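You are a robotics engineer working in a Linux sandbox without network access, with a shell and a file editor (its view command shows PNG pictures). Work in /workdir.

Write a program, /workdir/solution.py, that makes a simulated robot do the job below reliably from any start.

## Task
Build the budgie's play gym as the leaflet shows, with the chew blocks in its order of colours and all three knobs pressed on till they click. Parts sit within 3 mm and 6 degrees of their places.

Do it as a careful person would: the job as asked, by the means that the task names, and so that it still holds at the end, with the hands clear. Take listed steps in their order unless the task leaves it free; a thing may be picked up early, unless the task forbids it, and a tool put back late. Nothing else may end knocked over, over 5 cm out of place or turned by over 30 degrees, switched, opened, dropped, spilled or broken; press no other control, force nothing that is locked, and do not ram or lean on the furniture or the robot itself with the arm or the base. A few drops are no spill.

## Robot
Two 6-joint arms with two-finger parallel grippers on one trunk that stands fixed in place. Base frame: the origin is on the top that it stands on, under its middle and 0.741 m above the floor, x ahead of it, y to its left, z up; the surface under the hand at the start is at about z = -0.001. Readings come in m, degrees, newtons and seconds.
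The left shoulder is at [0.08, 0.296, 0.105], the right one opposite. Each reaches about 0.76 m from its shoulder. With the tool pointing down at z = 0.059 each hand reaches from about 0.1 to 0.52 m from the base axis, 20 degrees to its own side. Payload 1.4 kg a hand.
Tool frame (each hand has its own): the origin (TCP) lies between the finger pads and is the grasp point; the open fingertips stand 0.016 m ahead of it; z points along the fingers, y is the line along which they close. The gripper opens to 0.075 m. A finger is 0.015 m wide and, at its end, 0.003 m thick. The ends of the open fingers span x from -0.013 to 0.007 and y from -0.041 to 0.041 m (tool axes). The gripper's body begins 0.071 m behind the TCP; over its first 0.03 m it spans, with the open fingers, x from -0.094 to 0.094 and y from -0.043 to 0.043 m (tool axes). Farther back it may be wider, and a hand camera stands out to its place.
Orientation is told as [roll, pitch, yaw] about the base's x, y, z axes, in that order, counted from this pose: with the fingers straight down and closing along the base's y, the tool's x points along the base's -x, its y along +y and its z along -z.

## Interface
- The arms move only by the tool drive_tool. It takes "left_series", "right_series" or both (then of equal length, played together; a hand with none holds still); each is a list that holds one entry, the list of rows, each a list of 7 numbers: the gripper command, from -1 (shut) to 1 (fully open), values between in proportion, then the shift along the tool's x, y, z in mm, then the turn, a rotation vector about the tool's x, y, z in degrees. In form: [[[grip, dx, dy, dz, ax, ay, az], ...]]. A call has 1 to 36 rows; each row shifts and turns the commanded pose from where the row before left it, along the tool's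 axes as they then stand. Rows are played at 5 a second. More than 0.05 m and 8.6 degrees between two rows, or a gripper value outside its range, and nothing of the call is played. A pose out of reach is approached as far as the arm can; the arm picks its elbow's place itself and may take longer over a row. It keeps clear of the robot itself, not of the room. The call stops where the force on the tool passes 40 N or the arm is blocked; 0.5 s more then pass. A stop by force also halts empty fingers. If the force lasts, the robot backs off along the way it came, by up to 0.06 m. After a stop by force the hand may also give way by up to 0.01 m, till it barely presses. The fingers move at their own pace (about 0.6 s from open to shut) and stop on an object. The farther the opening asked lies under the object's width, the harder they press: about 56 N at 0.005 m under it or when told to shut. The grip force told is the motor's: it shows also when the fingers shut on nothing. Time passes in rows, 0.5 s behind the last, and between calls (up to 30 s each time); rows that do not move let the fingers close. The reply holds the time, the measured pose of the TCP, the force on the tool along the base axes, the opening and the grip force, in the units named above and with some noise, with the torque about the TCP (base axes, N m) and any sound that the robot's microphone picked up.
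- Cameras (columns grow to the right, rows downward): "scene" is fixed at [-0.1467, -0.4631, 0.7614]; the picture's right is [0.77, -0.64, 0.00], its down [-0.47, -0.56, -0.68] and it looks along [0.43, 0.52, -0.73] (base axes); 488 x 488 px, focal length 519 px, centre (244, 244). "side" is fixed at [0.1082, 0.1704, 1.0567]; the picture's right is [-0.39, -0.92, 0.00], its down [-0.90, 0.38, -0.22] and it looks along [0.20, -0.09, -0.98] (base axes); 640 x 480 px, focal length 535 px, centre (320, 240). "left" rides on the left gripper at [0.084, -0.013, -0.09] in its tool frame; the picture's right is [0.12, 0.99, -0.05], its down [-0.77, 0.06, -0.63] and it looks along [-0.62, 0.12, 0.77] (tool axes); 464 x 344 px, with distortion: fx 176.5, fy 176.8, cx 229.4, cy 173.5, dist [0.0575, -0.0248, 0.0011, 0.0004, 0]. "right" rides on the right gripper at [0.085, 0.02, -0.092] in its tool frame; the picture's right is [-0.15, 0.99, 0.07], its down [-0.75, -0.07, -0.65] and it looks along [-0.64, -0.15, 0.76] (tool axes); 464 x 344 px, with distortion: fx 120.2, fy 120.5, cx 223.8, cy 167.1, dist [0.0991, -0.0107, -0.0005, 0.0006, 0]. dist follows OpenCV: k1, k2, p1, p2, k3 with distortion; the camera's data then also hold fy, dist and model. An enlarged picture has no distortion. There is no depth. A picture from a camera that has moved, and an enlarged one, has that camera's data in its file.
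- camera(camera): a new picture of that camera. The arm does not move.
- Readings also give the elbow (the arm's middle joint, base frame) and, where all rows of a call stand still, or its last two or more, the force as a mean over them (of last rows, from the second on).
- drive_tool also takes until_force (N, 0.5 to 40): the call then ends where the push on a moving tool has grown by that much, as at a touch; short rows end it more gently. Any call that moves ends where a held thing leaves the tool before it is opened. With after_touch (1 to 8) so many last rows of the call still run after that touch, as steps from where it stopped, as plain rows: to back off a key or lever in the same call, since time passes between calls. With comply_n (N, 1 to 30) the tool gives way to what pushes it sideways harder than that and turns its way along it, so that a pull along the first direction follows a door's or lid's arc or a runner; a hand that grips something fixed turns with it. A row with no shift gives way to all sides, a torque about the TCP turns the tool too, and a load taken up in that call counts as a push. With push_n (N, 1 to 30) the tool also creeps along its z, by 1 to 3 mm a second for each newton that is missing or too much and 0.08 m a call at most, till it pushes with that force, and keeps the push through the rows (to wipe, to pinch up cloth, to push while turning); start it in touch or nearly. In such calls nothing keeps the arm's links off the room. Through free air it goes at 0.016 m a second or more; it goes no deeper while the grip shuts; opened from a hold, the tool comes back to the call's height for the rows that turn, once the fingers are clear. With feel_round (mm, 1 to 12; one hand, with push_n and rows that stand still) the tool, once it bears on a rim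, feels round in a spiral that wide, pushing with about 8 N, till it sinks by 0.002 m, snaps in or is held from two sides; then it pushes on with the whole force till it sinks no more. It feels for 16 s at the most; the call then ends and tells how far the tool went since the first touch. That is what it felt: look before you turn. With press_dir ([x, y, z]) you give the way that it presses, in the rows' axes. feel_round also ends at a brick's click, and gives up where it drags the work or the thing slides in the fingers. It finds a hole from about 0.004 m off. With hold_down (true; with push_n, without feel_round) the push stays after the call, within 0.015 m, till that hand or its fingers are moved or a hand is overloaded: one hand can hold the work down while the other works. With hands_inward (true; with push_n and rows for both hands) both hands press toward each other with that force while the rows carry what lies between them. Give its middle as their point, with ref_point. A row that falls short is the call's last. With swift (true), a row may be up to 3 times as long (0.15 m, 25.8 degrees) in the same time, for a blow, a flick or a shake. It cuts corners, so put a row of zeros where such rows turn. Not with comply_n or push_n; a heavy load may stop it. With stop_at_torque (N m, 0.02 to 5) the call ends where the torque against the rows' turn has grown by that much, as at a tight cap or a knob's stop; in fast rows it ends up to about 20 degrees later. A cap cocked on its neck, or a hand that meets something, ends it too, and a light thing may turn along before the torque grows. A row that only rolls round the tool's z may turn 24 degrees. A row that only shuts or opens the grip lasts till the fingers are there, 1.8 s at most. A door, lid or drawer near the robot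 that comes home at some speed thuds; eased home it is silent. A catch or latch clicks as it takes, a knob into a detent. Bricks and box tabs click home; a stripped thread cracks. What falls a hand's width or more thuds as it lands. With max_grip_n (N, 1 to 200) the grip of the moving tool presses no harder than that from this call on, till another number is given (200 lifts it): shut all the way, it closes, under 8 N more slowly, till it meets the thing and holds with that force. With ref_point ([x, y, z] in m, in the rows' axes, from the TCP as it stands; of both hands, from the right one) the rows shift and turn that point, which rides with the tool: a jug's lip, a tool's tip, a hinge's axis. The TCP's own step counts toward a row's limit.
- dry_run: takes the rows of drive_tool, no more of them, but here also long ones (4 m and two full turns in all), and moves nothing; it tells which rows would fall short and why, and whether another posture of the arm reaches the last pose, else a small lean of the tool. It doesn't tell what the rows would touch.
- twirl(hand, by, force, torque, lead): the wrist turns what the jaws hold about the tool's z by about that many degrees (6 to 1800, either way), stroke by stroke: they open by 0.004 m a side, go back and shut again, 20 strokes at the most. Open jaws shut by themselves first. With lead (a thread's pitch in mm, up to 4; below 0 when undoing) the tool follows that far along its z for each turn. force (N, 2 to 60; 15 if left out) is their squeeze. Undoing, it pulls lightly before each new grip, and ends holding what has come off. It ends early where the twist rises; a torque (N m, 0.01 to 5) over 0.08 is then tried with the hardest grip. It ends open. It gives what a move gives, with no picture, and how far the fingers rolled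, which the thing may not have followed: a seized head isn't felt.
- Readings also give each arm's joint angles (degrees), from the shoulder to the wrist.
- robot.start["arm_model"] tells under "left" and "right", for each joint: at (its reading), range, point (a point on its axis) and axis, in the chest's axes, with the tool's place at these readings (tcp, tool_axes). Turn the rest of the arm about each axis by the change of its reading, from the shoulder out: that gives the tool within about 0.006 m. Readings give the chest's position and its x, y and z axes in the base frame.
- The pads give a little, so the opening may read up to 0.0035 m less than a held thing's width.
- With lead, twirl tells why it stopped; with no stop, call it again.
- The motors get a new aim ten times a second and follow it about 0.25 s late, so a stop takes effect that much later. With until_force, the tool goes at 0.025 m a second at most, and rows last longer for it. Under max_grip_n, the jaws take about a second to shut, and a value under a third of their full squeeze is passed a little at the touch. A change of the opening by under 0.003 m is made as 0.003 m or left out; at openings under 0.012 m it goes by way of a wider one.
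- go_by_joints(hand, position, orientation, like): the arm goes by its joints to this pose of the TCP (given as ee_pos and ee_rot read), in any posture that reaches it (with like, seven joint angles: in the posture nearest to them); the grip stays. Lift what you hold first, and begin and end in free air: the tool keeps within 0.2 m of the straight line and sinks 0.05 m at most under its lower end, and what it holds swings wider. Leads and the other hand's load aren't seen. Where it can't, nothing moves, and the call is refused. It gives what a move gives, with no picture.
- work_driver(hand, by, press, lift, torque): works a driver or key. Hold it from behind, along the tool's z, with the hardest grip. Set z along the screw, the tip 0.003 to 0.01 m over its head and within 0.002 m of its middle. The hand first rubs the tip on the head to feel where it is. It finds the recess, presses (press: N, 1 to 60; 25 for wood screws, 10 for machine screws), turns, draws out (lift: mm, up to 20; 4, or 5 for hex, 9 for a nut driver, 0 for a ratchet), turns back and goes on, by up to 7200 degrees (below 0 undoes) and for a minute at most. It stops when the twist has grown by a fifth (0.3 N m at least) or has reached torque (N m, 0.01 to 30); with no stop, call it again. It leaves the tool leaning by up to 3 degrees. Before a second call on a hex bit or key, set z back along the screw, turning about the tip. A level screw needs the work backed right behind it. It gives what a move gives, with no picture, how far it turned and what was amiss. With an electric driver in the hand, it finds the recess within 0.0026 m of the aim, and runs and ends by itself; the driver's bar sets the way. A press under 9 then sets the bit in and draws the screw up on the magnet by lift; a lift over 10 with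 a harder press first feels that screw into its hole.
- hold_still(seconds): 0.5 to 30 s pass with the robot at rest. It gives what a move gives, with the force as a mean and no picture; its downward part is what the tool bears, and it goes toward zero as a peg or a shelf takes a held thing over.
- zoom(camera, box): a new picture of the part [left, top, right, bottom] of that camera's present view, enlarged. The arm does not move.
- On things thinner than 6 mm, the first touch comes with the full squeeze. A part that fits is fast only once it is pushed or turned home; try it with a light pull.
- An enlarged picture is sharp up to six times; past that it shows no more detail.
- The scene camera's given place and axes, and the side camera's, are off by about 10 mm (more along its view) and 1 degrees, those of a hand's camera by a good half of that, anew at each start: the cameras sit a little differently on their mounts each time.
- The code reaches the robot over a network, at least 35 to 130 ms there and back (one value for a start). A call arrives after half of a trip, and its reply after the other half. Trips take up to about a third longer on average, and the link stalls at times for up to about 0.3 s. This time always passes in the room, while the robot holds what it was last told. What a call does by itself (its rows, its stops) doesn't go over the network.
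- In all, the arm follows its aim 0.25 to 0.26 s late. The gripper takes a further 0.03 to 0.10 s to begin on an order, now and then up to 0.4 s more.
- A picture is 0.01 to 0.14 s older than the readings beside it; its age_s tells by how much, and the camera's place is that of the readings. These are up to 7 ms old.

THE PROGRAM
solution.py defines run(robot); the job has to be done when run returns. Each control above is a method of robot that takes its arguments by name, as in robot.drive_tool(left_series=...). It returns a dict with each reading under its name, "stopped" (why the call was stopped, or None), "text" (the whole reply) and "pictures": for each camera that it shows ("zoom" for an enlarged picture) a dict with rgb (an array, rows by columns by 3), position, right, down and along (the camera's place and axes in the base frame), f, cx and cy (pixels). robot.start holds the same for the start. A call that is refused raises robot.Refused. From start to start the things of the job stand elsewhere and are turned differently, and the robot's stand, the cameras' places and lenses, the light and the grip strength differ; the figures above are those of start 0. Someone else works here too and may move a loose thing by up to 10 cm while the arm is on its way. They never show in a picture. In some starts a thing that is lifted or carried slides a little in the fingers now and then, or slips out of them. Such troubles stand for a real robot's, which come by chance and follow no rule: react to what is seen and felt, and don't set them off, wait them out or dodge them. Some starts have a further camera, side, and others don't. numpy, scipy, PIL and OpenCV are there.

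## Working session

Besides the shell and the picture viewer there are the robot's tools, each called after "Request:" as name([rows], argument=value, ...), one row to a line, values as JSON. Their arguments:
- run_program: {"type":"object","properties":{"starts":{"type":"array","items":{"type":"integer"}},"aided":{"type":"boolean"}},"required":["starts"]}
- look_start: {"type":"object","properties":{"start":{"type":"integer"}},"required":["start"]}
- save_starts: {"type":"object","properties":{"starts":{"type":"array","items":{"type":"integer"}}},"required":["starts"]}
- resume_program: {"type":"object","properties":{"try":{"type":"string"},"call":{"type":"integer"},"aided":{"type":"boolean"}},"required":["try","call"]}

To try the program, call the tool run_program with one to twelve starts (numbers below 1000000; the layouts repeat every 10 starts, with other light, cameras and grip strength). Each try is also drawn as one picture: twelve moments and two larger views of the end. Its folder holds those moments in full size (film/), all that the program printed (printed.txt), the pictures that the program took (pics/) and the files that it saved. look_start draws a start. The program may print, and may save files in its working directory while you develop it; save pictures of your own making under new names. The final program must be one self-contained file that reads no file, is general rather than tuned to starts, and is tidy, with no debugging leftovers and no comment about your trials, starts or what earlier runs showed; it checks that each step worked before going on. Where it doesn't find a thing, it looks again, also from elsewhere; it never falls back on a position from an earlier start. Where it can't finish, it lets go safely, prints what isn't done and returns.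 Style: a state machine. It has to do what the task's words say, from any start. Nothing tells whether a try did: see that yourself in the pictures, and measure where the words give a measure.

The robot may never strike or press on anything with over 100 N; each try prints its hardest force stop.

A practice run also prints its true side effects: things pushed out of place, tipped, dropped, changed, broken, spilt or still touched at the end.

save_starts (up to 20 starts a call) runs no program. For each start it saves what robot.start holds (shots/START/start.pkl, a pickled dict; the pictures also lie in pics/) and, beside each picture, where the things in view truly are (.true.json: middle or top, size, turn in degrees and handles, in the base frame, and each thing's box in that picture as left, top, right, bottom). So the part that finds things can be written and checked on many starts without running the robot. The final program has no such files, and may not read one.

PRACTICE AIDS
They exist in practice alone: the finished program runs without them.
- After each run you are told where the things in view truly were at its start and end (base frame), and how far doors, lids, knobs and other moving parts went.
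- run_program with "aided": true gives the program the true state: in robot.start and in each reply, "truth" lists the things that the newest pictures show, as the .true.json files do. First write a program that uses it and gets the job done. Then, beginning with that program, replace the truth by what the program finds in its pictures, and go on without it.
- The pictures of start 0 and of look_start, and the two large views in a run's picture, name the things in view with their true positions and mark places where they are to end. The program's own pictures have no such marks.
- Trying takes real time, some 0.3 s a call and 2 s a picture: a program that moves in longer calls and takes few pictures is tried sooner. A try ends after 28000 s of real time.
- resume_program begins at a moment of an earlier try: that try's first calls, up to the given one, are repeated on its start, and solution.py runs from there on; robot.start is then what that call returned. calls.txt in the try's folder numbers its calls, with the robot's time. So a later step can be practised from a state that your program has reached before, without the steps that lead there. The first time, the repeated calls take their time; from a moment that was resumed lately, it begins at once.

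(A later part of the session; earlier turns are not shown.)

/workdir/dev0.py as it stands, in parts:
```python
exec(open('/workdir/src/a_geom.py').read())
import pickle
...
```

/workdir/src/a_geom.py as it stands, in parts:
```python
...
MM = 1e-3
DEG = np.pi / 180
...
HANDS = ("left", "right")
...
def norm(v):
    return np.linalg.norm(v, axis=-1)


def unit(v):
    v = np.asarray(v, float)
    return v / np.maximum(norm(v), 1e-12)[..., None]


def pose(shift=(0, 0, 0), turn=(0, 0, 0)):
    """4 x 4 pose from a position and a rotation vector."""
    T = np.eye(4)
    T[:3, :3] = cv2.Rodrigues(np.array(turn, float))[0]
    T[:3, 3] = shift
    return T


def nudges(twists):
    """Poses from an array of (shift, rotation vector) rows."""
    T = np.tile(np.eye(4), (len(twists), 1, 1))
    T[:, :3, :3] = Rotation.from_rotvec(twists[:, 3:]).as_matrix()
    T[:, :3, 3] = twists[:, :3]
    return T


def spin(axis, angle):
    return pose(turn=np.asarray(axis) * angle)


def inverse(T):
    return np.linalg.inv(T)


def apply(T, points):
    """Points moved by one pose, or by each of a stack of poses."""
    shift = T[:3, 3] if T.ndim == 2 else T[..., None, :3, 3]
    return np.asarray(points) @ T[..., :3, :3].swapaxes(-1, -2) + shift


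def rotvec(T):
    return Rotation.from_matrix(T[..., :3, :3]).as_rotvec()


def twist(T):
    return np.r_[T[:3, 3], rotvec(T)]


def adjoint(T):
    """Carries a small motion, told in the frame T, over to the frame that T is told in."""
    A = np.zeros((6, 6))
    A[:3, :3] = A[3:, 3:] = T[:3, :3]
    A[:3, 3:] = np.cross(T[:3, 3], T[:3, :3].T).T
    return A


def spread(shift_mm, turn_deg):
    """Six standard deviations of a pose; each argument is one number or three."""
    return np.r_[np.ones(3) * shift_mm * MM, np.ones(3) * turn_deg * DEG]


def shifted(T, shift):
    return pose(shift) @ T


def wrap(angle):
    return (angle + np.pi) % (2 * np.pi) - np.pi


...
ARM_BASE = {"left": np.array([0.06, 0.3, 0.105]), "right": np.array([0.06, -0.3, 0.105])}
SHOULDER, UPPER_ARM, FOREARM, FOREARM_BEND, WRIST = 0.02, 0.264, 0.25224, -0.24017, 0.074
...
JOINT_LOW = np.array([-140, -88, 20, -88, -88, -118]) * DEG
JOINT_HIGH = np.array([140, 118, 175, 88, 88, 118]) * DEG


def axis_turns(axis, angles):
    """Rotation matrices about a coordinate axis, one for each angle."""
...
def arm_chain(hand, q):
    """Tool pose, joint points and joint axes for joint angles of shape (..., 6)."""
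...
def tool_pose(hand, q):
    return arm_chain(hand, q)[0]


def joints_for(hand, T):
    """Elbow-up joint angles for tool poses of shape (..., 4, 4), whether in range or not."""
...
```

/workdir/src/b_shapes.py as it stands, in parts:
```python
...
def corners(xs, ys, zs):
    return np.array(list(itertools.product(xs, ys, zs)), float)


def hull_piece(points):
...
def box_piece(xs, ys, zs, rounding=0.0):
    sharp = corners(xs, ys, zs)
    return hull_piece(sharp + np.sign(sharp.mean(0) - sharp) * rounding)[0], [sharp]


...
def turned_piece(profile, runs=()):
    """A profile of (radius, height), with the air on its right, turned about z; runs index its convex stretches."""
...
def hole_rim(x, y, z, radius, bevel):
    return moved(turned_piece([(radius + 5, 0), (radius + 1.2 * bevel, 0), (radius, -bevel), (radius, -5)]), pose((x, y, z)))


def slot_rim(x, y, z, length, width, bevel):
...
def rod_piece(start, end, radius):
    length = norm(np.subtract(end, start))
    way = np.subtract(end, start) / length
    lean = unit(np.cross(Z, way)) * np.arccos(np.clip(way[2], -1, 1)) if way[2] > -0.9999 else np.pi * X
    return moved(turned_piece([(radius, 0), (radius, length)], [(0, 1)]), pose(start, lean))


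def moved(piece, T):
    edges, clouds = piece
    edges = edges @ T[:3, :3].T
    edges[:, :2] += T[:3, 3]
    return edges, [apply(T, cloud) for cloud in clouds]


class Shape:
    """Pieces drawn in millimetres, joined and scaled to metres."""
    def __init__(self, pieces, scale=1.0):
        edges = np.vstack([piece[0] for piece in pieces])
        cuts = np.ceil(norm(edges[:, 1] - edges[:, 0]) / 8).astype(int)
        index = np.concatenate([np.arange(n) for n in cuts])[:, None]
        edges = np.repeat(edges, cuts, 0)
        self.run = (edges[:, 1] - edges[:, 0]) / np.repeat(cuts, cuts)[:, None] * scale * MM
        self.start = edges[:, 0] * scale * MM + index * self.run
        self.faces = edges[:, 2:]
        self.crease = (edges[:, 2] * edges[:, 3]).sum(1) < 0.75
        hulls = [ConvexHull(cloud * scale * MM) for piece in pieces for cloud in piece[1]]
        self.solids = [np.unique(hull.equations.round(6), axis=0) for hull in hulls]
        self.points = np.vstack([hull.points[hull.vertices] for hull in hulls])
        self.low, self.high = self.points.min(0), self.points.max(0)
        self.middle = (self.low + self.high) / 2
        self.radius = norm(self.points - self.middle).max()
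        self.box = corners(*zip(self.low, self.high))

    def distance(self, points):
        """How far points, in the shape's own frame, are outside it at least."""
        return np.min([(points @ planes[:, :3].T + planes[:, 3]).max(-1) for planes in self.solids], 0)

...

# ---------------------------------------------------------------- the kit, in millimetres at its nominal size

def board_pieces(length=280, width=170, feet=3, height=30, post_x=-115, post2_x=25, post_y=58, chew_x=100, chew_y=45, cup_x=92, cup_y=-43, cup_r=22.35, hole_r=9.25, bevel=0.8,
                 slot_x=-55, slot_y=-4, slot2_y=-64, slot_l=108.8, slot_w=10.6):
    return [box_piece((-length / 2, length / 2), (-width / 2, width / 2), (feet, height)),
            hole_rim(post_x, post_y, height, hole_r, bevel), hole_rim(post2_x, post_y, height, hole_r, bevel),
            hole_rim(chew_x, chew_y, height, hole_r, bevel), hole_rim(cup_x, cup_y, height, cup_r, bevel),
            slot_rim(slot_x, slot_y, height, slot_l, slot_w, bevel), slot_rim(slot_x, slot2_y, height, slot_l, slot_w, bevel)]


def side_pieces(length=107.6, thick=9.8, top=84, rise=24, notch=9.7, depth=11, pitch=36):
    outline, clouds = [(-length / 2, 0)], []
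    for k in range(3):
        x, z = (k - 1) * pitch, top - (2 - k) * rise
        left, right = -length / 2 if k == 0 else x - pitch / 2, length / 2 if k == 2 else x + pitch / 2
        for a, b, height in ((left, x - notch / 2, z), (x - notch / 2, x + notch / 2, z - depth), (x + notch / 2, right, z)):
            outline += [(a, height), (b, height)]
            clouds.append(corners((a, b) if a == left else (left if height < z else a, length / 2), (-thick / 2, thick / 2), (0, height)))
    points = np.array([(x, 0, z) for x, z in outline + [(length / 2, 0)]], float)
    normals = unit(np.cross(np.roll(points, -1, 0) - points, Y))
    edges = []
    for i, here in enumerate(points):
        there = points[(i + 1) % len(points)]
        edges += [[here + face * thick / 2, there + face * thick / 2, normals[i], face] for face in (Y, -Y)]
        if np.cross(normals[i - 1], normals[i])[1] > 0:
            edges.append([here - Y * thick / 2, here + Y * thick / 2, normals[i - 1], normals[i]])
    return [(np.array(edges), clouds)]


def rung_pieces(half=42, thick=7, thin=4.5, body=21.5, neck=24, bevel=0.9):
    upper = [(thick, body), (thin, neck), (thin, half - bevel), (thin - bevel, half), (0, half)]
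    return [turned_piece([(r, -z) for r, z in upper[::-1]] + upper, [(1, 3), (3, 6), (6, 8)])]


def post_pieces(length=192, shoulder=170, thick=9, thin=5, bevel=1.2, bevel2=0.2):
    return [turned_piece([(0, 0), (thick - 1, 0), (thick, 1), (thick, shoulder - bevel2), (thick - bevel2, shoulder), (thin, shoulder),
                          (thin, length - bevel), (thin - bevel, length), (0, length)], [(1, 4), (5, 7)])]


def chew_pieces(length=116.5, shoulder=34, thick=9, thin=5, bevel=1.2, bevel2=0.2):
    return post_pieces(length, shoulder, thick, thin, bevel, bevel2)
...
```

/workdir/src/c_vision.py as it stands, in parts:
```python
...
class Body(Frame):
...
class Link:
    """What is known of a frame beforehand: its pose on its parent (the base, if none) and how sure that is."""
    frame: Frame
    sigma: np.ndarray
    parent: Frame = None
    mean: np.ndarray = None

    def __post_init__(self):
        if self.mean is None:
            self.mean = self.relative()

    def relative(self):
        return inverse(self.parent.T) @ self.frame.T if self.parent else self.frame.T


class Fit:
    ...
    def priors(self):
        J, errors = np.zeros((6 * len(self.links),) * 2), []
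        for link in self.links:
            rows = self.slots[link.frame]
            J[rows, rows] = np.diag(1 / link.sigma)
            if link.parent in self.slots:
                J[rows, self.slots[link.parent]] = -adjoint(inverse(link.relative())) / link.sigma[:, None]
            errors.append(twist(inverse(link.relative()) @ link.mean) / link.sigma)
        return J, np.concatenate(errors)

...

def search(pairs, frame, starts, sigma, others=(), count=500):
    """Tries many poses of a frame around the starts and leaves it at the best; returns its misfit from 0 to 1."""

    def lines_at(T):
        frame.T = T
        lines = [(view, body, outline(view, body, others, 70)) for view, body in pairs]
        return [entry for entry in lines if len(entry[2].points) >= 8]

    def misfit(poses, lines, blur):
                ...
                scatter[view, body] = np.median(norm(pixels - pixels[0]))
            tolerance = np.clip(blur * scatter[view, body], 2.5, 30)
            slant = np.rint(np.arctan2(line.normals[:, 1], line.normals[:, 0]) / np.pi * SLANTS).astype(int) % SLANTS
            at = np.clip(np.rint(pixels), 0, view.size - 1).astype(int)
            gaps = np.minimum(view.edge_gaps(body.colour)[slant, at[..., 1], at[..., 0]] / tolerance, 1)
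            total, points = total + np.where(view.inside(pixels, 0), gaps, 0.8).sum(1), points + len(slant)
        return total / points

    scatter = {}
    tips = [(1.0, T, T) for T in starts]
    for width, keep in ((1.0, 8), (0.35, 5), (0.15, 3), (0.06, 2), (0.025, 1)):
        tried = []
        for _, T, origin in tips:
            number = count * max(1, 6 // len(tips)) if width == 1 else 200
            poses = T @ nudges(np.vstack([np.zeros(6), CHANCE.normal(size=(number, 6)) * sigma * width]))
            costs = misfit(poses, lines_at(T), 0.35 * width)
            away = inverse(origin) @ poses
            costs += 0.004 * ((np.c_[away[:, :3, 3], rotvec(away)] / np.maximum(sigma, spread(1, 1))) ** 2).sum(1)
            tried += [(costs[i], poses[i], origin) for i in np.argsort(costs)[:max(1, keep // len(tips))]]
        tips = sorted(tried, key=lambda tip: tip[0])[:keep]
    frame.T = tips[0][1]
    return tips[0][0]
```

View /workdir/v/a.png

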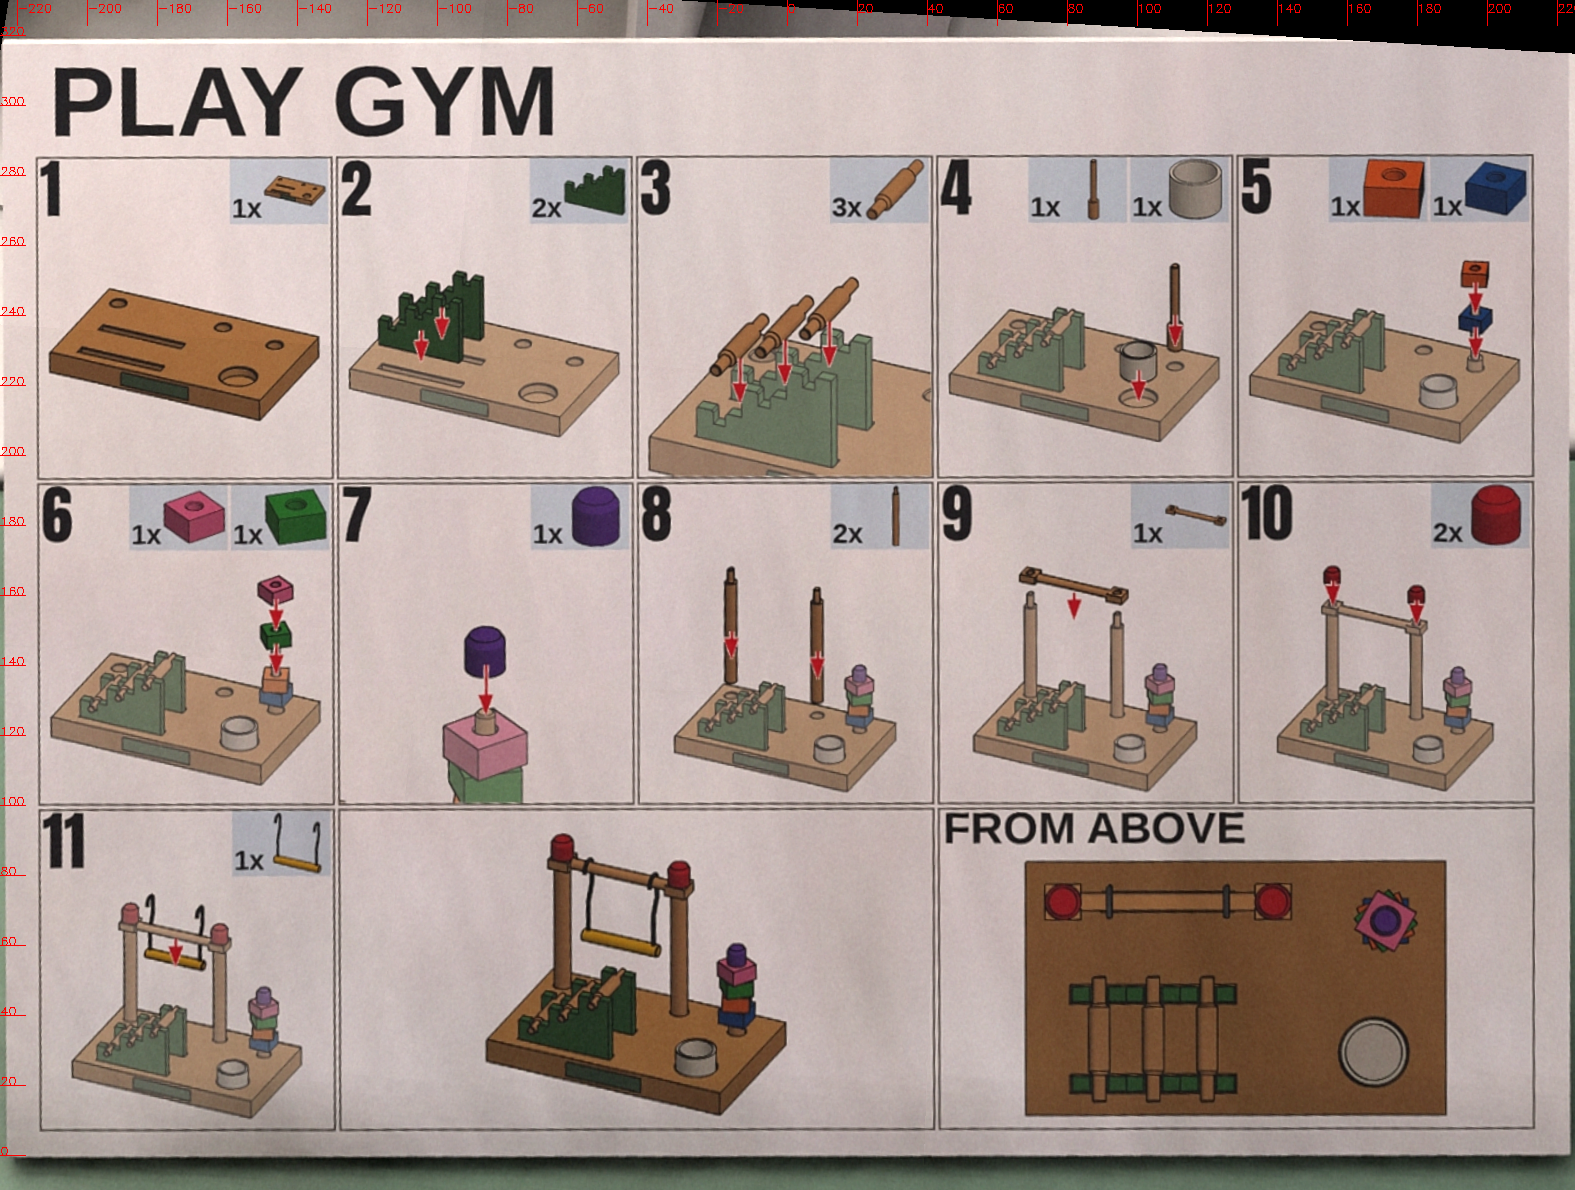

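```bash
cd /workdir && df -h . | tail -1 && du -sh runs && mkdir -p old && cp -r src old/src1 && mv t[0-9]*.py old/ && python - <<'E'
s=open('src/a_geom.py').read()
s=s.replace('''def shifted(T, shift):''','''def leeway(shift_mm, turn_deg, about=np.eye(4)):
    """How a frame may be off: a spread along the axes of `about`, as a matrix in the frame's own axes."""
    return adjoint(about) * spread(shift_mm, turn_deg)


def shifted(T, shift):''')
s=s.replace('''def twist(T):
    return np.r_[T[:3, 3], rotvec(T)]
''','''def twist(T):
    return np.concatenate([T[..., :3, 3], rotvec(T)], -1)


def between(start, end, shares):
    """Poses on the straight way from one pose to another."""
    return start @ nudges(np.outer(shares, twist(inverse(start) @ end)))


def frame_from(origin, y, z):
    T = pose(origin)
    T[:3, :3] = np.c_[np.cross(y, z), y, z]
    return T
''')
s+='''

def joint_torques(points, axes, where, force):
    """The torque that a force at a point on the hand puts on each joint."""
    return (axes * np.cross(where[..., None, :] - points, force)).sum(-1)


def weight_torques(hand, q):
    T, points, axes = arm_chain(hand, q)
    middles = [points[..., k:k + 2, :].mean(-2) for k in range(1, 5)] + [(T @ [-0.03, 0, -0.08, 1])[..., :3]]
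    return sum(joint_torques(points, axes, middle, -9.81 * mass * Z) * (np.arange(6) <= link + 1)
               for link, (middle, mass) in enumerate(zip(middles, LINK_MASSES)))
'''
s=s.replace('''JOINT_HIGH = np.array([140, 118, 175, 88, 88, 118]) * DEG
''','''JOINT_HIGH = np.array([140, 118, 175, 88, 88, 118]) * DEG
STIFFNESS = np.array([80, 80, 80, 10, 10, 10])
LINK_MASSES = (1.2, 0.9, 0.45, 0.4, 0.65)
''')
open('src/a_geom.py','w').write(s)

s=open('src/b_shapes.py').read()
s=s[:s.index('# ---------------------------------------------------------------- the kit')]
s=s.replace('''def moved(piece, T):''','''def loft_pieces(stations):
    """Frusta between rectangles, each given as (z, x from, x to, y from, y to)."""
    rings = [corners((x0, x1), (y0, y1), (z,)) for z, x0, x1, y0, y1 in stations]
    pieces = [hull_piece(np.vstack(pair)) for pair in zip(rings, rings[1:])]
    return [(edges[(edges[:, 0, 2] != edges[:, 1, 2]) | (edges[:, 0, 2] == stations[0][0])], clouds) for edges, clouds in pieces]


def moved(piece, T):''')
s=s.replace('''        self.box = corners(*zip(self.low, self.high))
''','''        self.box = corners(*zip(self.low, self.high))
        self.skin = self.start[np.unique(np.rint(self.start / (9 * MM)), axis=0, return_index=True)[1]]
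''')
s+='''# ---------------------------------------------------------------- the kit, in millimetres at its nominal size

BOARD_TOP = 30
POST_HOLES, CHEW_HOLE, CUP_HOLE, SLOTS = ((-115, 58), (25, 58)), (100, 45), (92, -43), ((-55, -4), (-55, -64))
RACK_TOP = 24
RACK_HOLES, RACK_SLOTS = ((-60, -55), (0, -55), (60, -55)), ((0, 0), (0, 50))
NOTCHES, NOTCH_DEPTH = ((-36, 36), (0, 60), (36, 84)), 11
HOOK_HEIGHT, HOOK_RADIUS, WIRE_RADIUS, WIRE_SPAN = 86, 9.4, 1.4, 39
PAGE = pose((0, 0, 3), Y * 30 * DEG) @ frame_from((0, 0, 0), Z, -X)


def board_pieces():
    return ([box_piece((-140, 140), (-85, 85), (3, BOARD_TOP)), hole_rim(*CUP_HOLE, BOARD_TOP, 22.35, 0.8)]
            + [hole_rim(*hole, BOARD_TOP, 9.25, 0.8) for hole in (*POST_HOLES, CHEW_HOLE)]
            + [slot_rim(*slot, BOARD_TOP, 108.8, 10.6, 0.8) for slot in SLOTS])


def rack_pieces():
    return ([box_piece((-85, 85), (-80, 75), (0, RACK_TOP), 0.3)] + [hole_rim(*hole, RACK_TOP, 10.9, 0.3) for hole in RACK_HOLES]
            + [slot_rim(*slot, RACK_TOP, 112, 13.5, 0.3) for slot in RACK_SLOTS])


def leaflet_pieces():
    """The sheet with the lines that frame its pictures."""
    lines = [((-201.5, v), (201.5, v)) for v in (7.3, 94, 182, 269.5)]
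    lines += [((u, 7.3), (u, 269.5)) for u in (-201.5, -121.5, 40.5, 201.5)] + [((u, 94), (u, 269.5)) for u in (-40.5, 121.5)]
    lines += [((64, v), (177.5, v)) for v in (11, 79.5)] + [((u, 11), (u, 79.5)) for u in (64, 177.5)]
    printed = np.array([[(*a, 0), (*b, 0), Z, 0.5 * Z] for a, b in lines], float), []
    return [moved(piece, PAGE) for piece in (box_piece((-210, 210), (0, 300), (-2, 0)), printed)]


def side_pieces():
    rim, clouds, thick = [(-53.8, 0)], [], (-4.9, 4.9)
    for x, top in NOTCHES:
        left, right, floor = max(x - 18, -53.8), min(x + 18, 53.8), top - NOTCH_DEPTH
        rim += [(left, top), (x - 4.85, top), (x - 4.85, floor), (x + 4.85, floor), (x + 4.85, top), (right, top)]
        clouds += [corners(xs, thick, (0, z)) for xs, z in (((left, 53.8), floor), ((left, x - 4.85), top), ((x + 4.85, 53.8), top))]
    points = np.array([(x, 0, z) for x, z in rim + [(53.8, 0)]], float)
    normals = unit(np.cross(np.roll(points, -1, 0) - points, Y))
    edges = []
    for i, (here, there) in enumerate(zip(points, np.roll(points, -1, 0))):
        edges += [[here + y * Y, there + y * Y, normals[i], np.sign(y) * Y] for y in thick]
        if np.cross(normals[i - 1], normals[i])[1] > 0:
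            edges.append([here + thick[0] * Y, here + thick[1] * Y, normals[i - 1], normals[i]])
    return [(np.array(edges), clouds)]


def rung_pieces():
    upper = [(7, 21.5), (4.5, 24), (4.5, 41.1), (3.6, 42), (0, 42)]
    return [turned_piece([(r, -z) for r, z in upper[::-1]] + upper, [(1, 3), (3, 6), (6, 8)])]


def post_pieces(length, shoulder):
    return [turned_piece([(0, 0), (7.8, 0), (9, 1.2), (9, shoulder), (5, shoulder), (5, length - 1.2), (3.8, length), (0, length)],
                         [(1, 3), (4, 6)])]


def pierced_pieces(x, width, height):
    rim = hole_rim(x, 0, height / 2, 5.4, 0.75)
    return [box_piece((x - width / 2, x + width / 2), (-width / 2, width / 2), (-height / 2, height / 2), 0.25),
            rim, moved(rim, spin(X, np.pi))]


def beam_pieces():
    return pierced_pieces(70, 24, 12) + pierced_pieces(-70, 24, 12) + [rod_piece((-58, 0, 0), (58, 0, 0), 6)]


def cup_pieces():
    return [turned_piece([(0, 0), (20.7, 0), (22, 1.3), (22, 34), (18.7, 34), (18.7, 3)], [(1, 3)])]


def knob_pieces(radius, height):
    dome = [(radius, 0.77 * height), (0.81 * radius, 0.93 * height), (0.4 * radius, height), (0, height)]
    return [turned_piece([(0, 0), (radius - 0.3, 0), (radius, 0.3)] + dome, [(1, 5)]), moved(hole_rim(0, 0, 0, 5.2, 0.8), spin(X, np.pi))]


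def swing_pieces():
    bar = turned_piece([(0, -45), (6, -45), (7, -44), (7, 44), (6, 45), (0, 45)], [(1, 4)])
    hook = [(HOOK_RADIUS * np.cos(a), HOOK_HEIGHT + HOOK_RADIUS * np.sin(a)) for a in np.linspace(0, np.pi, 5)]
    path = [(0, 7), (0, 43), (HOOK_RADIUS, 63), *hook, (-HOOK_RADIUS, HOOK_HEIGHT - 5)]
    return [moved(bar, spin(Y, np.pi / 2))] + [
        rod_piece((x, *a), (x, *b), WIRE_RADIUS) for x in (-WIRE_SPAN, WIRE_SPAN) for a, b in zip(path, path[1:])]


# ---------------------------------------------------------------- the robot's own shapes, in millimetres

FINGER = np.array([(16, -5, 7, -0.15, 3), (-10.9, -28.6, 7, 0.75, 7.7), (-28, -45, 7, 1.93, 14.8), (-48, -97, 7, 3.1, 23.2)])
FINGERS = {side: Shape(loft_pieces(FINGER * [1, 1, 1, side, side])) for side in (1, -1)}
SLIDES = {side: Shape([box_piece((-97, 8), sorted((3 * side, 28 * side)), (-75, -48))]) for side in (1, -1)}
PALM = Shape([box_piece((-97, 8), (-43, 43), (-82, -58)), rod_piece((-44, 0, -200), (-44, 0, -82), 33)])
CAMERA = Shape([box_piece((-14, 14), (-14, 14), (-28, -2))])
LIMBS = [Shape([box_piece((-38, 38), (-38, 38), (-35, length + 35))]) for length in (264, 252, 74)]
ARM_FOOT = Shape([box_piece((-45, 45), (-115, 115), (-115, -98)), rod_piece((0, 0, -105), (0, 0, 45), 55)])
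POLE = Shape([rod_piece((0, 0, -10), (0, 0, 110), 62), rod_piece((0, 0, 110), (0, 0, 900), 30)])


def hand_balls():
    """Balls that fill the gripper, as rows of x, y, z, radius and the share of the opening that adds to y."""
    balls = [(x, y, -70, 14, 0) for x in (-4, -30, -58, -85) for y in (-30, 0, 30)]
    balls += [(-44, 0, -105, 34, 0), (-44, 0, -135, 34, 0)] + [(x, 0, -104, 12, 0) for x in (5, 25, 45)]
    for side in (1, -1):
        balls += [(x, 15 * side, -58, 14, side / 2) for x in (-5, -31, -58, -85)]
        for z in (14.3, 9, 3, -4, -12, -21, -32, -44):
            back, front, inner, outer = (np.interp(-z, -FINGER[:, 0], FINGER[:, k]) for k in range(1, 5))
            r = (outer - inner) / 2
            xs = np.linspace(back + 1.3 * r, front - r, 1 + int((front - back) / max(5.5, 2.6 * r)))
            balls += [(x, side * (inner + r), z, r, side / 2) for x in xs]
    return np.array(balls) * [MM, MM, MM, MM, 1]


HAND_BALLS = hand_balls()
'''
open('src/b_shapes.py','w').write(s)

s=open('src/c_vision.py').read()
s=s.replace('''    frame: Frame
    sigma: np.ndarray''','''    frame: Frame
    leeway: np.ndarray''')
s=s.replace('''            rows = self.slots[link.frame]
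            J[rows, rows] = np.diag(1 / link.sigma)
            if link.parent in self.slots:
                J[rows, self.slots[link.parent]] = -adjoint(inverse(link.relative())) / link.sigma[:, None]
            errors.append(twist(inverse(link.relative()) @ link.mean) / link.sigma)''','''            rows, weight = self.slots[link.frame], inverse(link.leeway)
            J[rows, rows] = weight
            if link.parent in self.slots:
                J[rows, self.slots[link.parent]] = -weight @ adjoint(inverse(link.relative()))
            errors.append(weight @ twist(inverse(link.relative()) @ link.mean))''')
s=s.replace("def search(pairs, frame, starts, sigma, others=(), count=500):","def search(pairs, frame, starts, room, others=(), count=500):")
s=s.replace("CHANCE.normal(size=(number, 6)) * sigma * width","CHANCE.normal(size=(number, 6)) @ room.T * width")
s=s.replace('''            away = inverse(origin) @ poses
            costs += 0.004 * ((np.c_[away[:, :3, 3], rotvec(away)] / np.maximum(sigma, spread(1, 1))) ** 2).sum(1)
''','''            away = twist(inverse(origin) @ poses)
            costs += 0.004 * (away @ stiffness * away).sum(1)
''').replace('''    scatter = {}
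''','''    scatter, stiffness = {}, inverse(room @ room.T + leeway(2, 1) ** 2)
''')
open('src/c_vision.py','w').write(s)
E
cat > src/d_rig.py <<'E'


# ---------------------------------------------------------------- calibration

FIXED_CAMERAS = ("scene", "side")
ARM_ERRORS = np.r_[spread(2, 0.3), spread(1.5, 0.3), np.full(6, 2 * DEG), np.array([0.1, 0.1, 0.1, 1, 1.5, 1]) * DEG,
                   np.array([0.1, 0.1, 0.1, 0.3, 0.5, 0.3]) * DEG]


class Rig:
    """The errors of the arms' readings and of the cameras' places, the table's height and the kit's size,
    as far as sightings of the board tell them."""

    SPREADS = {"left": ARM_ERRORS, "right": ARM_ERRORS, "scene": spread([10, 10, 20], 1), "side": spread([10, 10, 20], 1),
               "scale": [0.05], "board": [1, 1, 0.008, 10]}

    def __init__(self):
        self.known = {name: np.zeros(len(values)) for name, values in self.SPREADS.items()}
        self.sightings = {}

    @property
    def scale(self):
        return 1 + self.known["scale"][0]

    @property
    def table(self):
        return self.known["board"][2] - 0.003

    @property
    def board(self):
        x, y, _, yaw = self.known["board"]
        return pose((x, y, self.table), yaw * Z)

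    def true_pose(self, camera, told):
        """Where a tool is, given its joints' readings, or a fixed camera, given its stated pose."""
        errors = self.known[camera].reshape(-1, 6)
        if camera in FIXED_CAMERAS:
            return told @ pose(*errors.reshape(2, 3))
        foot, tool, zero, bend, play = errors
        load = weight_torques(camera, told)
        joints = told + zero + bend * load + play * np.tanh(load / 0.03)
        return pose(foot[:3], foot[3:]) @ tool_pose(camera, joints) @ pose(tool[:3], tool[3:])

    def readings(self, hand, q, rounds=3):
        """What the joints read when they truly stand at q."""
        told = q
        for _ in range(rounds):
            told = told + wrap(q - joints_for(hand, self.true_pose(hand, told)))
        return told

    def add(self, camera, told, frame, board, covariance):
        """Notes that the board lay at `board` as seen from the tool or fixed camera at `frame`."""
        if not self.sightings:
            self.known["board"] = np.r_[board[:2, 3], 0, np.arctan2(board[1, 0], board[0, 0])]
        seen = inverse(frame) @ board
        weight = inverse(np.linalg.cholesky(covariance + leeway(0.5, 0.12) ** 2))
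        self.sightings.setdefault(camera, []).append((told, seen, weight, self.scale))

    def solve(self, eyes):
        """Fits all errors to the sightings; `eyes` tells where each camera sits on its frame."""
        spreads = np.concatenate(list(self.SPREADS.values()))
        cuts = np.cumsum([len(values) for values in self.SPREADS.values()])[:-1]
        stacks = {camera: [np.array(column) for column in zip(*rows)] for camera, rows in self.sightings.items()}

        def misses(x):
            self.known = dict(zip(self.SPREADS, np.split(x * spreads, cuts)))
            parts = [x]
            for camera, (told, seen, weight, scale) in stacks.items():
                seen = seen.copy()
                seen[:, :3, 3] = eyes[camera] + (seen[:, :3, 3] - eyes[camera]) * (self.scale / scale)[:, None]
                miss = twist(seen @ inverse(self.board) @ self.true_pose(camera, told))
                miss = np.einsum("nij,nj->ni", weight, miss)
                parts.append((miss / (1 + (miss ** 2).sum(1, keepdims=True) / 25) ** 0.3).ravel())
            return np.concatenate(parts)

        start = np.concatenate(list(self.known.values())) / spreads
        misses(least_squares(misses, start, x_scale="jac", max_nfev=12).x)
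E
cat > src/e_arm.py <<'E'


# ---------------------------------------------------------------- moving an arm

WIDE_OPEN = 0.075
ROW_TIME = 0.2


class Setback(Exception):
    """Something did not go as planned; the state machine takes stock and tries again."""


class Arm:
    """One arm. Its poses and joint angles are true ones, unless they are called readings or commands."""

    def __init__(self, robot, hand, rig):
        self.robot, self.hand, self.rig = robot, hand, rig
        self.note(robot.start)
        self.command, self.opening = self.reading, WIDE_OPEN
        self.told_mount = inverse(tool_pose(hand, self.reading)) @ camera_pose(robot.start["pictures"][hand])
        self.mount = self.told_mount
        self.drag, self.sag = np.array([0.3, 0.25, 0.25, 0.65, 0.6, 0.7]) * DEG, np.zeros(6)
        self.held, self.hold = None, None

    def note(self, reply):
        T = pose(reply[f"{self.hand}_ee_pos"])
        T[:3, :3] = Rotation.from_euler("xyz", reply[f"{self.hand}_ee_rot"], degrees=True).as_matrix() * [-1, 1, -1]
        self.reading, self.width, self.reply = joints_for(self.hand, T), reply[f"{self.hand}_width"], reply

    @property
    def T(self):
        return self.rig.true_pose(self.hand, self.reading)

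    @property
    def q(self):
        return joints_for(self.hand, self.T)

    def gripper(self, T):
        """The fingers, then the rest of the gripper, with the tool at T."""
        return [Body("gripper", shapes[side], T @ pose(side * self.width / 2 * Y), margin=0.7 * MM)
                for shapes in (FINGERS, SLIDES) for side in (1, -1)] + [Body("gripper", PALM, T, margin=3 * MM)]

    def bodies(self):
        T, points, axes = arm_chain(self.hand, self.q)
        limbs = [Body("arm", limb, frame_from(points[k], axes[1], unit(points[k + 1] - points[k]))) for k, limb in enumerate(LIMBS, 1)]
        return self.gripper(T) + limbs + [Body("camera", CAMERA, T @ self.mount)]

    def balls(self, q, width, laden=False):
        """Centres and radii of balls that fill the hand, its load and the forearm, and their distances from the upper arm."""
        T, points, _ = arm_chain(self.hand, q)
        own = np.vstack([HAND_BALLS, [*apply(self.mount, -0.013 * Z), 0.024, 0]])
        if laden and self.held:
            own = np.vstack([own, np.pad(apply(self.hold, self.held.shape.skin), ((0, 0), (0, 2)))])
        centres = apply(T, own[:, :3]) + T[:, None, :3, 1] * (np.reshape(width, (-1, 1)) * own[:, 4])[..., None]
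        shoulder, upper = points[:, 1:2], points[:, 2:3] - points[:, 1:2]
        along = np.clip(((centres - shoulder) * upper).sum(-1, keepdims=True) / UPPER_ARM ** 2, 0, 1)
        apart = norm(centres - shoulder - along * upper) - 0.05
        forearm = points[:, 2:3] + np.linspace(0, 1, 6)[:, None] * (points[:, 3:4] - points[:, 2:3])
        return (np.concatenate([centres, forearm, points[:, 4:5]], 1), np.r_[own[:, 3], np.full(7, 0.05)],
                np.pad(apart, ((0, 0), (0, 7)), constant_values=1))

    def play(self, commands, **options):
        """Sends one row for each set of commanded joint angles."""
        poses = tool_pose(self.hand, np.vstack([self.command, commands]))
        rows = np.c_[np.full(len(poses) - 1, 2 * self.opening / WIDE_OPEN - 1), twist(inverse(poses[:-1]) @ poses[1:]) / spread(1, 1)]
        for first in range(0, len(rows), 36):
            self.note(self.robot.drive_tool(**{f"{self.hand}_series": [rows[first:first + 36].tolist()]}, **options))
            self.command = commands[:first + 36][-1]
            if self.held:
                self.held.T = self.T @ self.hold
            if self.reply["stopped"] or "out of reach" in self.reply["text"]:
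                self.command = self.reading
                raise Setback(self.reply["stopped"] or "a pose was out of reach")

    def slack(self, readings, ways):
        """How far the commands must lead the readings to overcome the joints' friction."""
        return self.sag + ways * (self.drag + 0.13 * DEG * np.abs(weight_torques(self.hand, readings)))

    def commands_for(self, path):
        """Commands that take the joints along a path, and the way in which each joint moves last (0 if it stays)."""
        readings = self.rig.readings(self.hand, path)
        turning, way, ways = self.reading, np.zeros(6), []
        for reading in readings:
            way = np.where(np.abs(reading - turning) > 0.1 * DEG, np.sign(reading - turning), way)
            turning = np.where((reading - turning) * way > 0, reading, turning)
            ways.append(way)
        ways = np.array(ways)
        return np.where(ways != 0, readings + self.slack(readings, ways), self.command), way

    def follow(self, path, **options):
        """Moves through free air along a path of joint angles, and learns the joints' friction from where they stop."""
        before = self.reading
        commands, way = self.commands_for(path)
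        self.play(np.vstack([commands, commands[-1]]), **options)
        miss = (self.command - self.reading - self.slack(self.reading, way)) * (np.abs(self.reading - before) > 1.5 * DEG)
        miss = np.clip(miss, -0.6 * DEG, 0.6 * DEG)
        self.sag, self.drag = self.sag + 0.15 * miss, np.maximum(self.drag + 0.15 * way * miss, 0)

    def paced(self, path, speed):
        """Picks rows from a fine path so that the tool speeds up and slows down gently."""
        poses = tool_pose(self.hand, path)
        steps = twist(inverse(poses[:-1]) @ poses[1:])
        marks = np.r_[0, np.cumsum(np.maximum(norm(steps[:, :3]), 0.35 * norm(steps[:, 3:])) + 1e-9)]
        count = int(np.ceil(marks[-1] / (speed * ROW_TIME) + 1.7))
        strides = np.minimum(np.minimum(np.arange(1, count + 1) / 2, (np.arange(count, 0, -1) - 0.5) / 2.5), 1)
        return np.stack([np.interp(np.cumsum(strides) / strides.sum() * marks[-1], marks, joint) for joint in path.T], 1)

    def line(self, *poses):
        """A fine path of joint angles from here through the poses."""
        legs = [between(a, b, np.linspace(0, 1, 12)) for a, b in zip((self.T, *poses), poses)]
        return joints_for(self.hand, np.concatenate(legs))

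    def glide(self, *poses, speed=0.06):
        self.follow(self.paced(self.line(*poses), speed))

    def settle(self, T, point=np.zeros(3), within=1.0 * MM, tries=3):
        """Corrects till a point of the tool is where it would be with the tool at T."""
        for _ in range(tries):
            if norm(apply(self.T, point) - apply(T, point)).max() < within:
                return
            self.glide(T)

    def grip(self, opening):
        self.opening = float(np.clip(opening, 0, WIDE_OPEN))
        self.play(self.command[None])
E
cat >> src/c_vision.py <<'E'


def camera_pose(picture):
    T = pose(picture["position"])
    T[:3, :3] = Rotation.from_matrix(np.c_[picture["right"], picture["down"], picture["along"]]).as_matrix()
    return T
E
cat > lib.py <<'E'
import glob as _g
for _f in sorted(_g.glob('/workdir/src/*.py')): exec(compile(open(_f).read(),_f,'exec'))
import pickle,time,sys,json
np.set_printoptions(precision=2,suppress=True,linewidth=170)
E
cat > solution.py <<'E'
exec(open('/workdir/lib.py').read())
def run(robot):
    rig=Rig();out=[]
    for h in HANDS:
        a=Arm(robot,h,rig);T0=tool_pose(h,a.command);rng=np.random.default_rng(1)
        q=rng.uniform(JOINT_LOW,JOINT_HIGH,(60000,6));q[:,4]*=.6;q[:,1]=rng.uniform(-.7,1.3,len(q));T=tool_pose(h,q)
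        q=q[(T[:,2,2]<-.3)&(T[:,2,3]>0)&(T[:,2,3]<.3)&(np.abs(joints_for(h,T)-q).max(1)<.01)&(np.abs(q[:,0])<1.9)]
        c,r,ap=a.balls(q,.075)
        foot=(ARM_FOOT.distance(c-ARM_BASE[h])-r).min(1);pole=(POLE.distance(c)-r).min(1);up=(ap-r).min(1)
        D=np.c_[foot,pole,up];ok=(c[...,2]-r).min(1)>0
        for k in range(3):
            idx=np.flatnonzero(ok&(D.argmin(1)==k)&(D[:,k]>-.02)&(D[:,k]<.07))[:130]
            for i in idx:
                d=twist(inverse(T0)@tool_pose(h,q[i]))/spread(1,1)
                t=robot.dry_run(**{h+'_series':[[[1,*d.tolist()]]]})['text']
                out.append((h,k,q[i],D[i],t))
    pickle.dump(out,open('out.pkl','wb'))
E
python -c "
exec(open('lib.py').read());print(len(HAND_BALLS))"
```

```text
/dev/vda        252G  2.5G   79G   3% /
744M	runs
87
```

Request:
run_program(starts=[124], aided=true)

```text
start 124: the program ran to its end; ended at 101 s after 780 calls; force stops 0; side effects: none; picture: runs/010_start124/film.png
truly, at the start (base frame, m): play gym board middle [0.36, 0.182, 0.009], turned -116.0 degrees; swing post middle [0.59, 0.502, 0.096], turned 13.0 degrees; swing post middle [0.564, 0.448, 0.096], turned 25.0 degrees; top beam middle [0.519, 0.202, 0.0], turned 85.0 degrees; yellow swing middle [0.359, -0.195, 0.003], turned -76.0 degrees; ladder side middle [0.514, 0.472, 0.048], turned 64.0 degrees; ladder side middle [0.469, 0.493, 0.048], turned 64.0 degrees; ladder rung middle [0.282, -0.005, 0.0], turned -97.0 degrees; ladder rung middle [0.256, -0.042, 0.0], turned -117.0 degrees; ladder rung middle [0.24, -0.089, 0.0], turned -95.0 degrees; chew post middle [0.538, 0.394, 0.058], turned 115.0 degrees; blue chew block middle [0.443, -0.081, 0.003], turned -137.0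 degrees; orange chew block middle [0.345, -0.081, 0.003], turned 157.0 degrees; green chew block middle [0.464, 0.083, 0.003], turned 153.0 degrees; pink chew block middle [0.501, -0.151, 0.003], turned 70.0 degrees; treat cup middle [0.134, 0.158, 0.011], turned -12.0 degrees
truly, at the end (base frame, m): play gym board middle [0.36, 0.182, 0.009], turned -116.0 degrees; swing post middle [0.59, 0.502, 0.096], turned 13.0 degrees; swing post middle [0.564, 0.448, 0.096], turned 25.0 degrees; top beam middle [0.519, 0.202, 0.0], turned 85.0 degrees; yellow swing middle [0.359, -0.195, 0.003], turned -76.0 degrees; ladder side middle [0.514, 0.472, 0.048], turned 64.0 degrees; ladder side middle [0.469, 0.493, 0.048], turned 64.0 degrees; ladder rung middle [0.282, -0.005, 0.0], turned -97.0 degrees; ladder rung middle [0.256, -0.042, 0.0], turned -117.0 degrees; ladder rung middle [0.24, -0.089, 0.0], turned -95.0 degrees; chew post middle [0.538, 0.394, 0.058], turned 115.0 degrees; blue chew block middle [0.443, -0.081, 0.003], turned -137.0 degrees; orange chew block middle [0.345, -0.081, 0.003], turned 157.0 degrees; green chew block middle [0.464, 0.083, 0.003], turned 153.0 degrees; pink chew block middle [0.501, -0.151, 0.003], turned 70.0 degrees; treat cup middle [0.134, 0.158, 0.011], turned -12.0 degrees
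```

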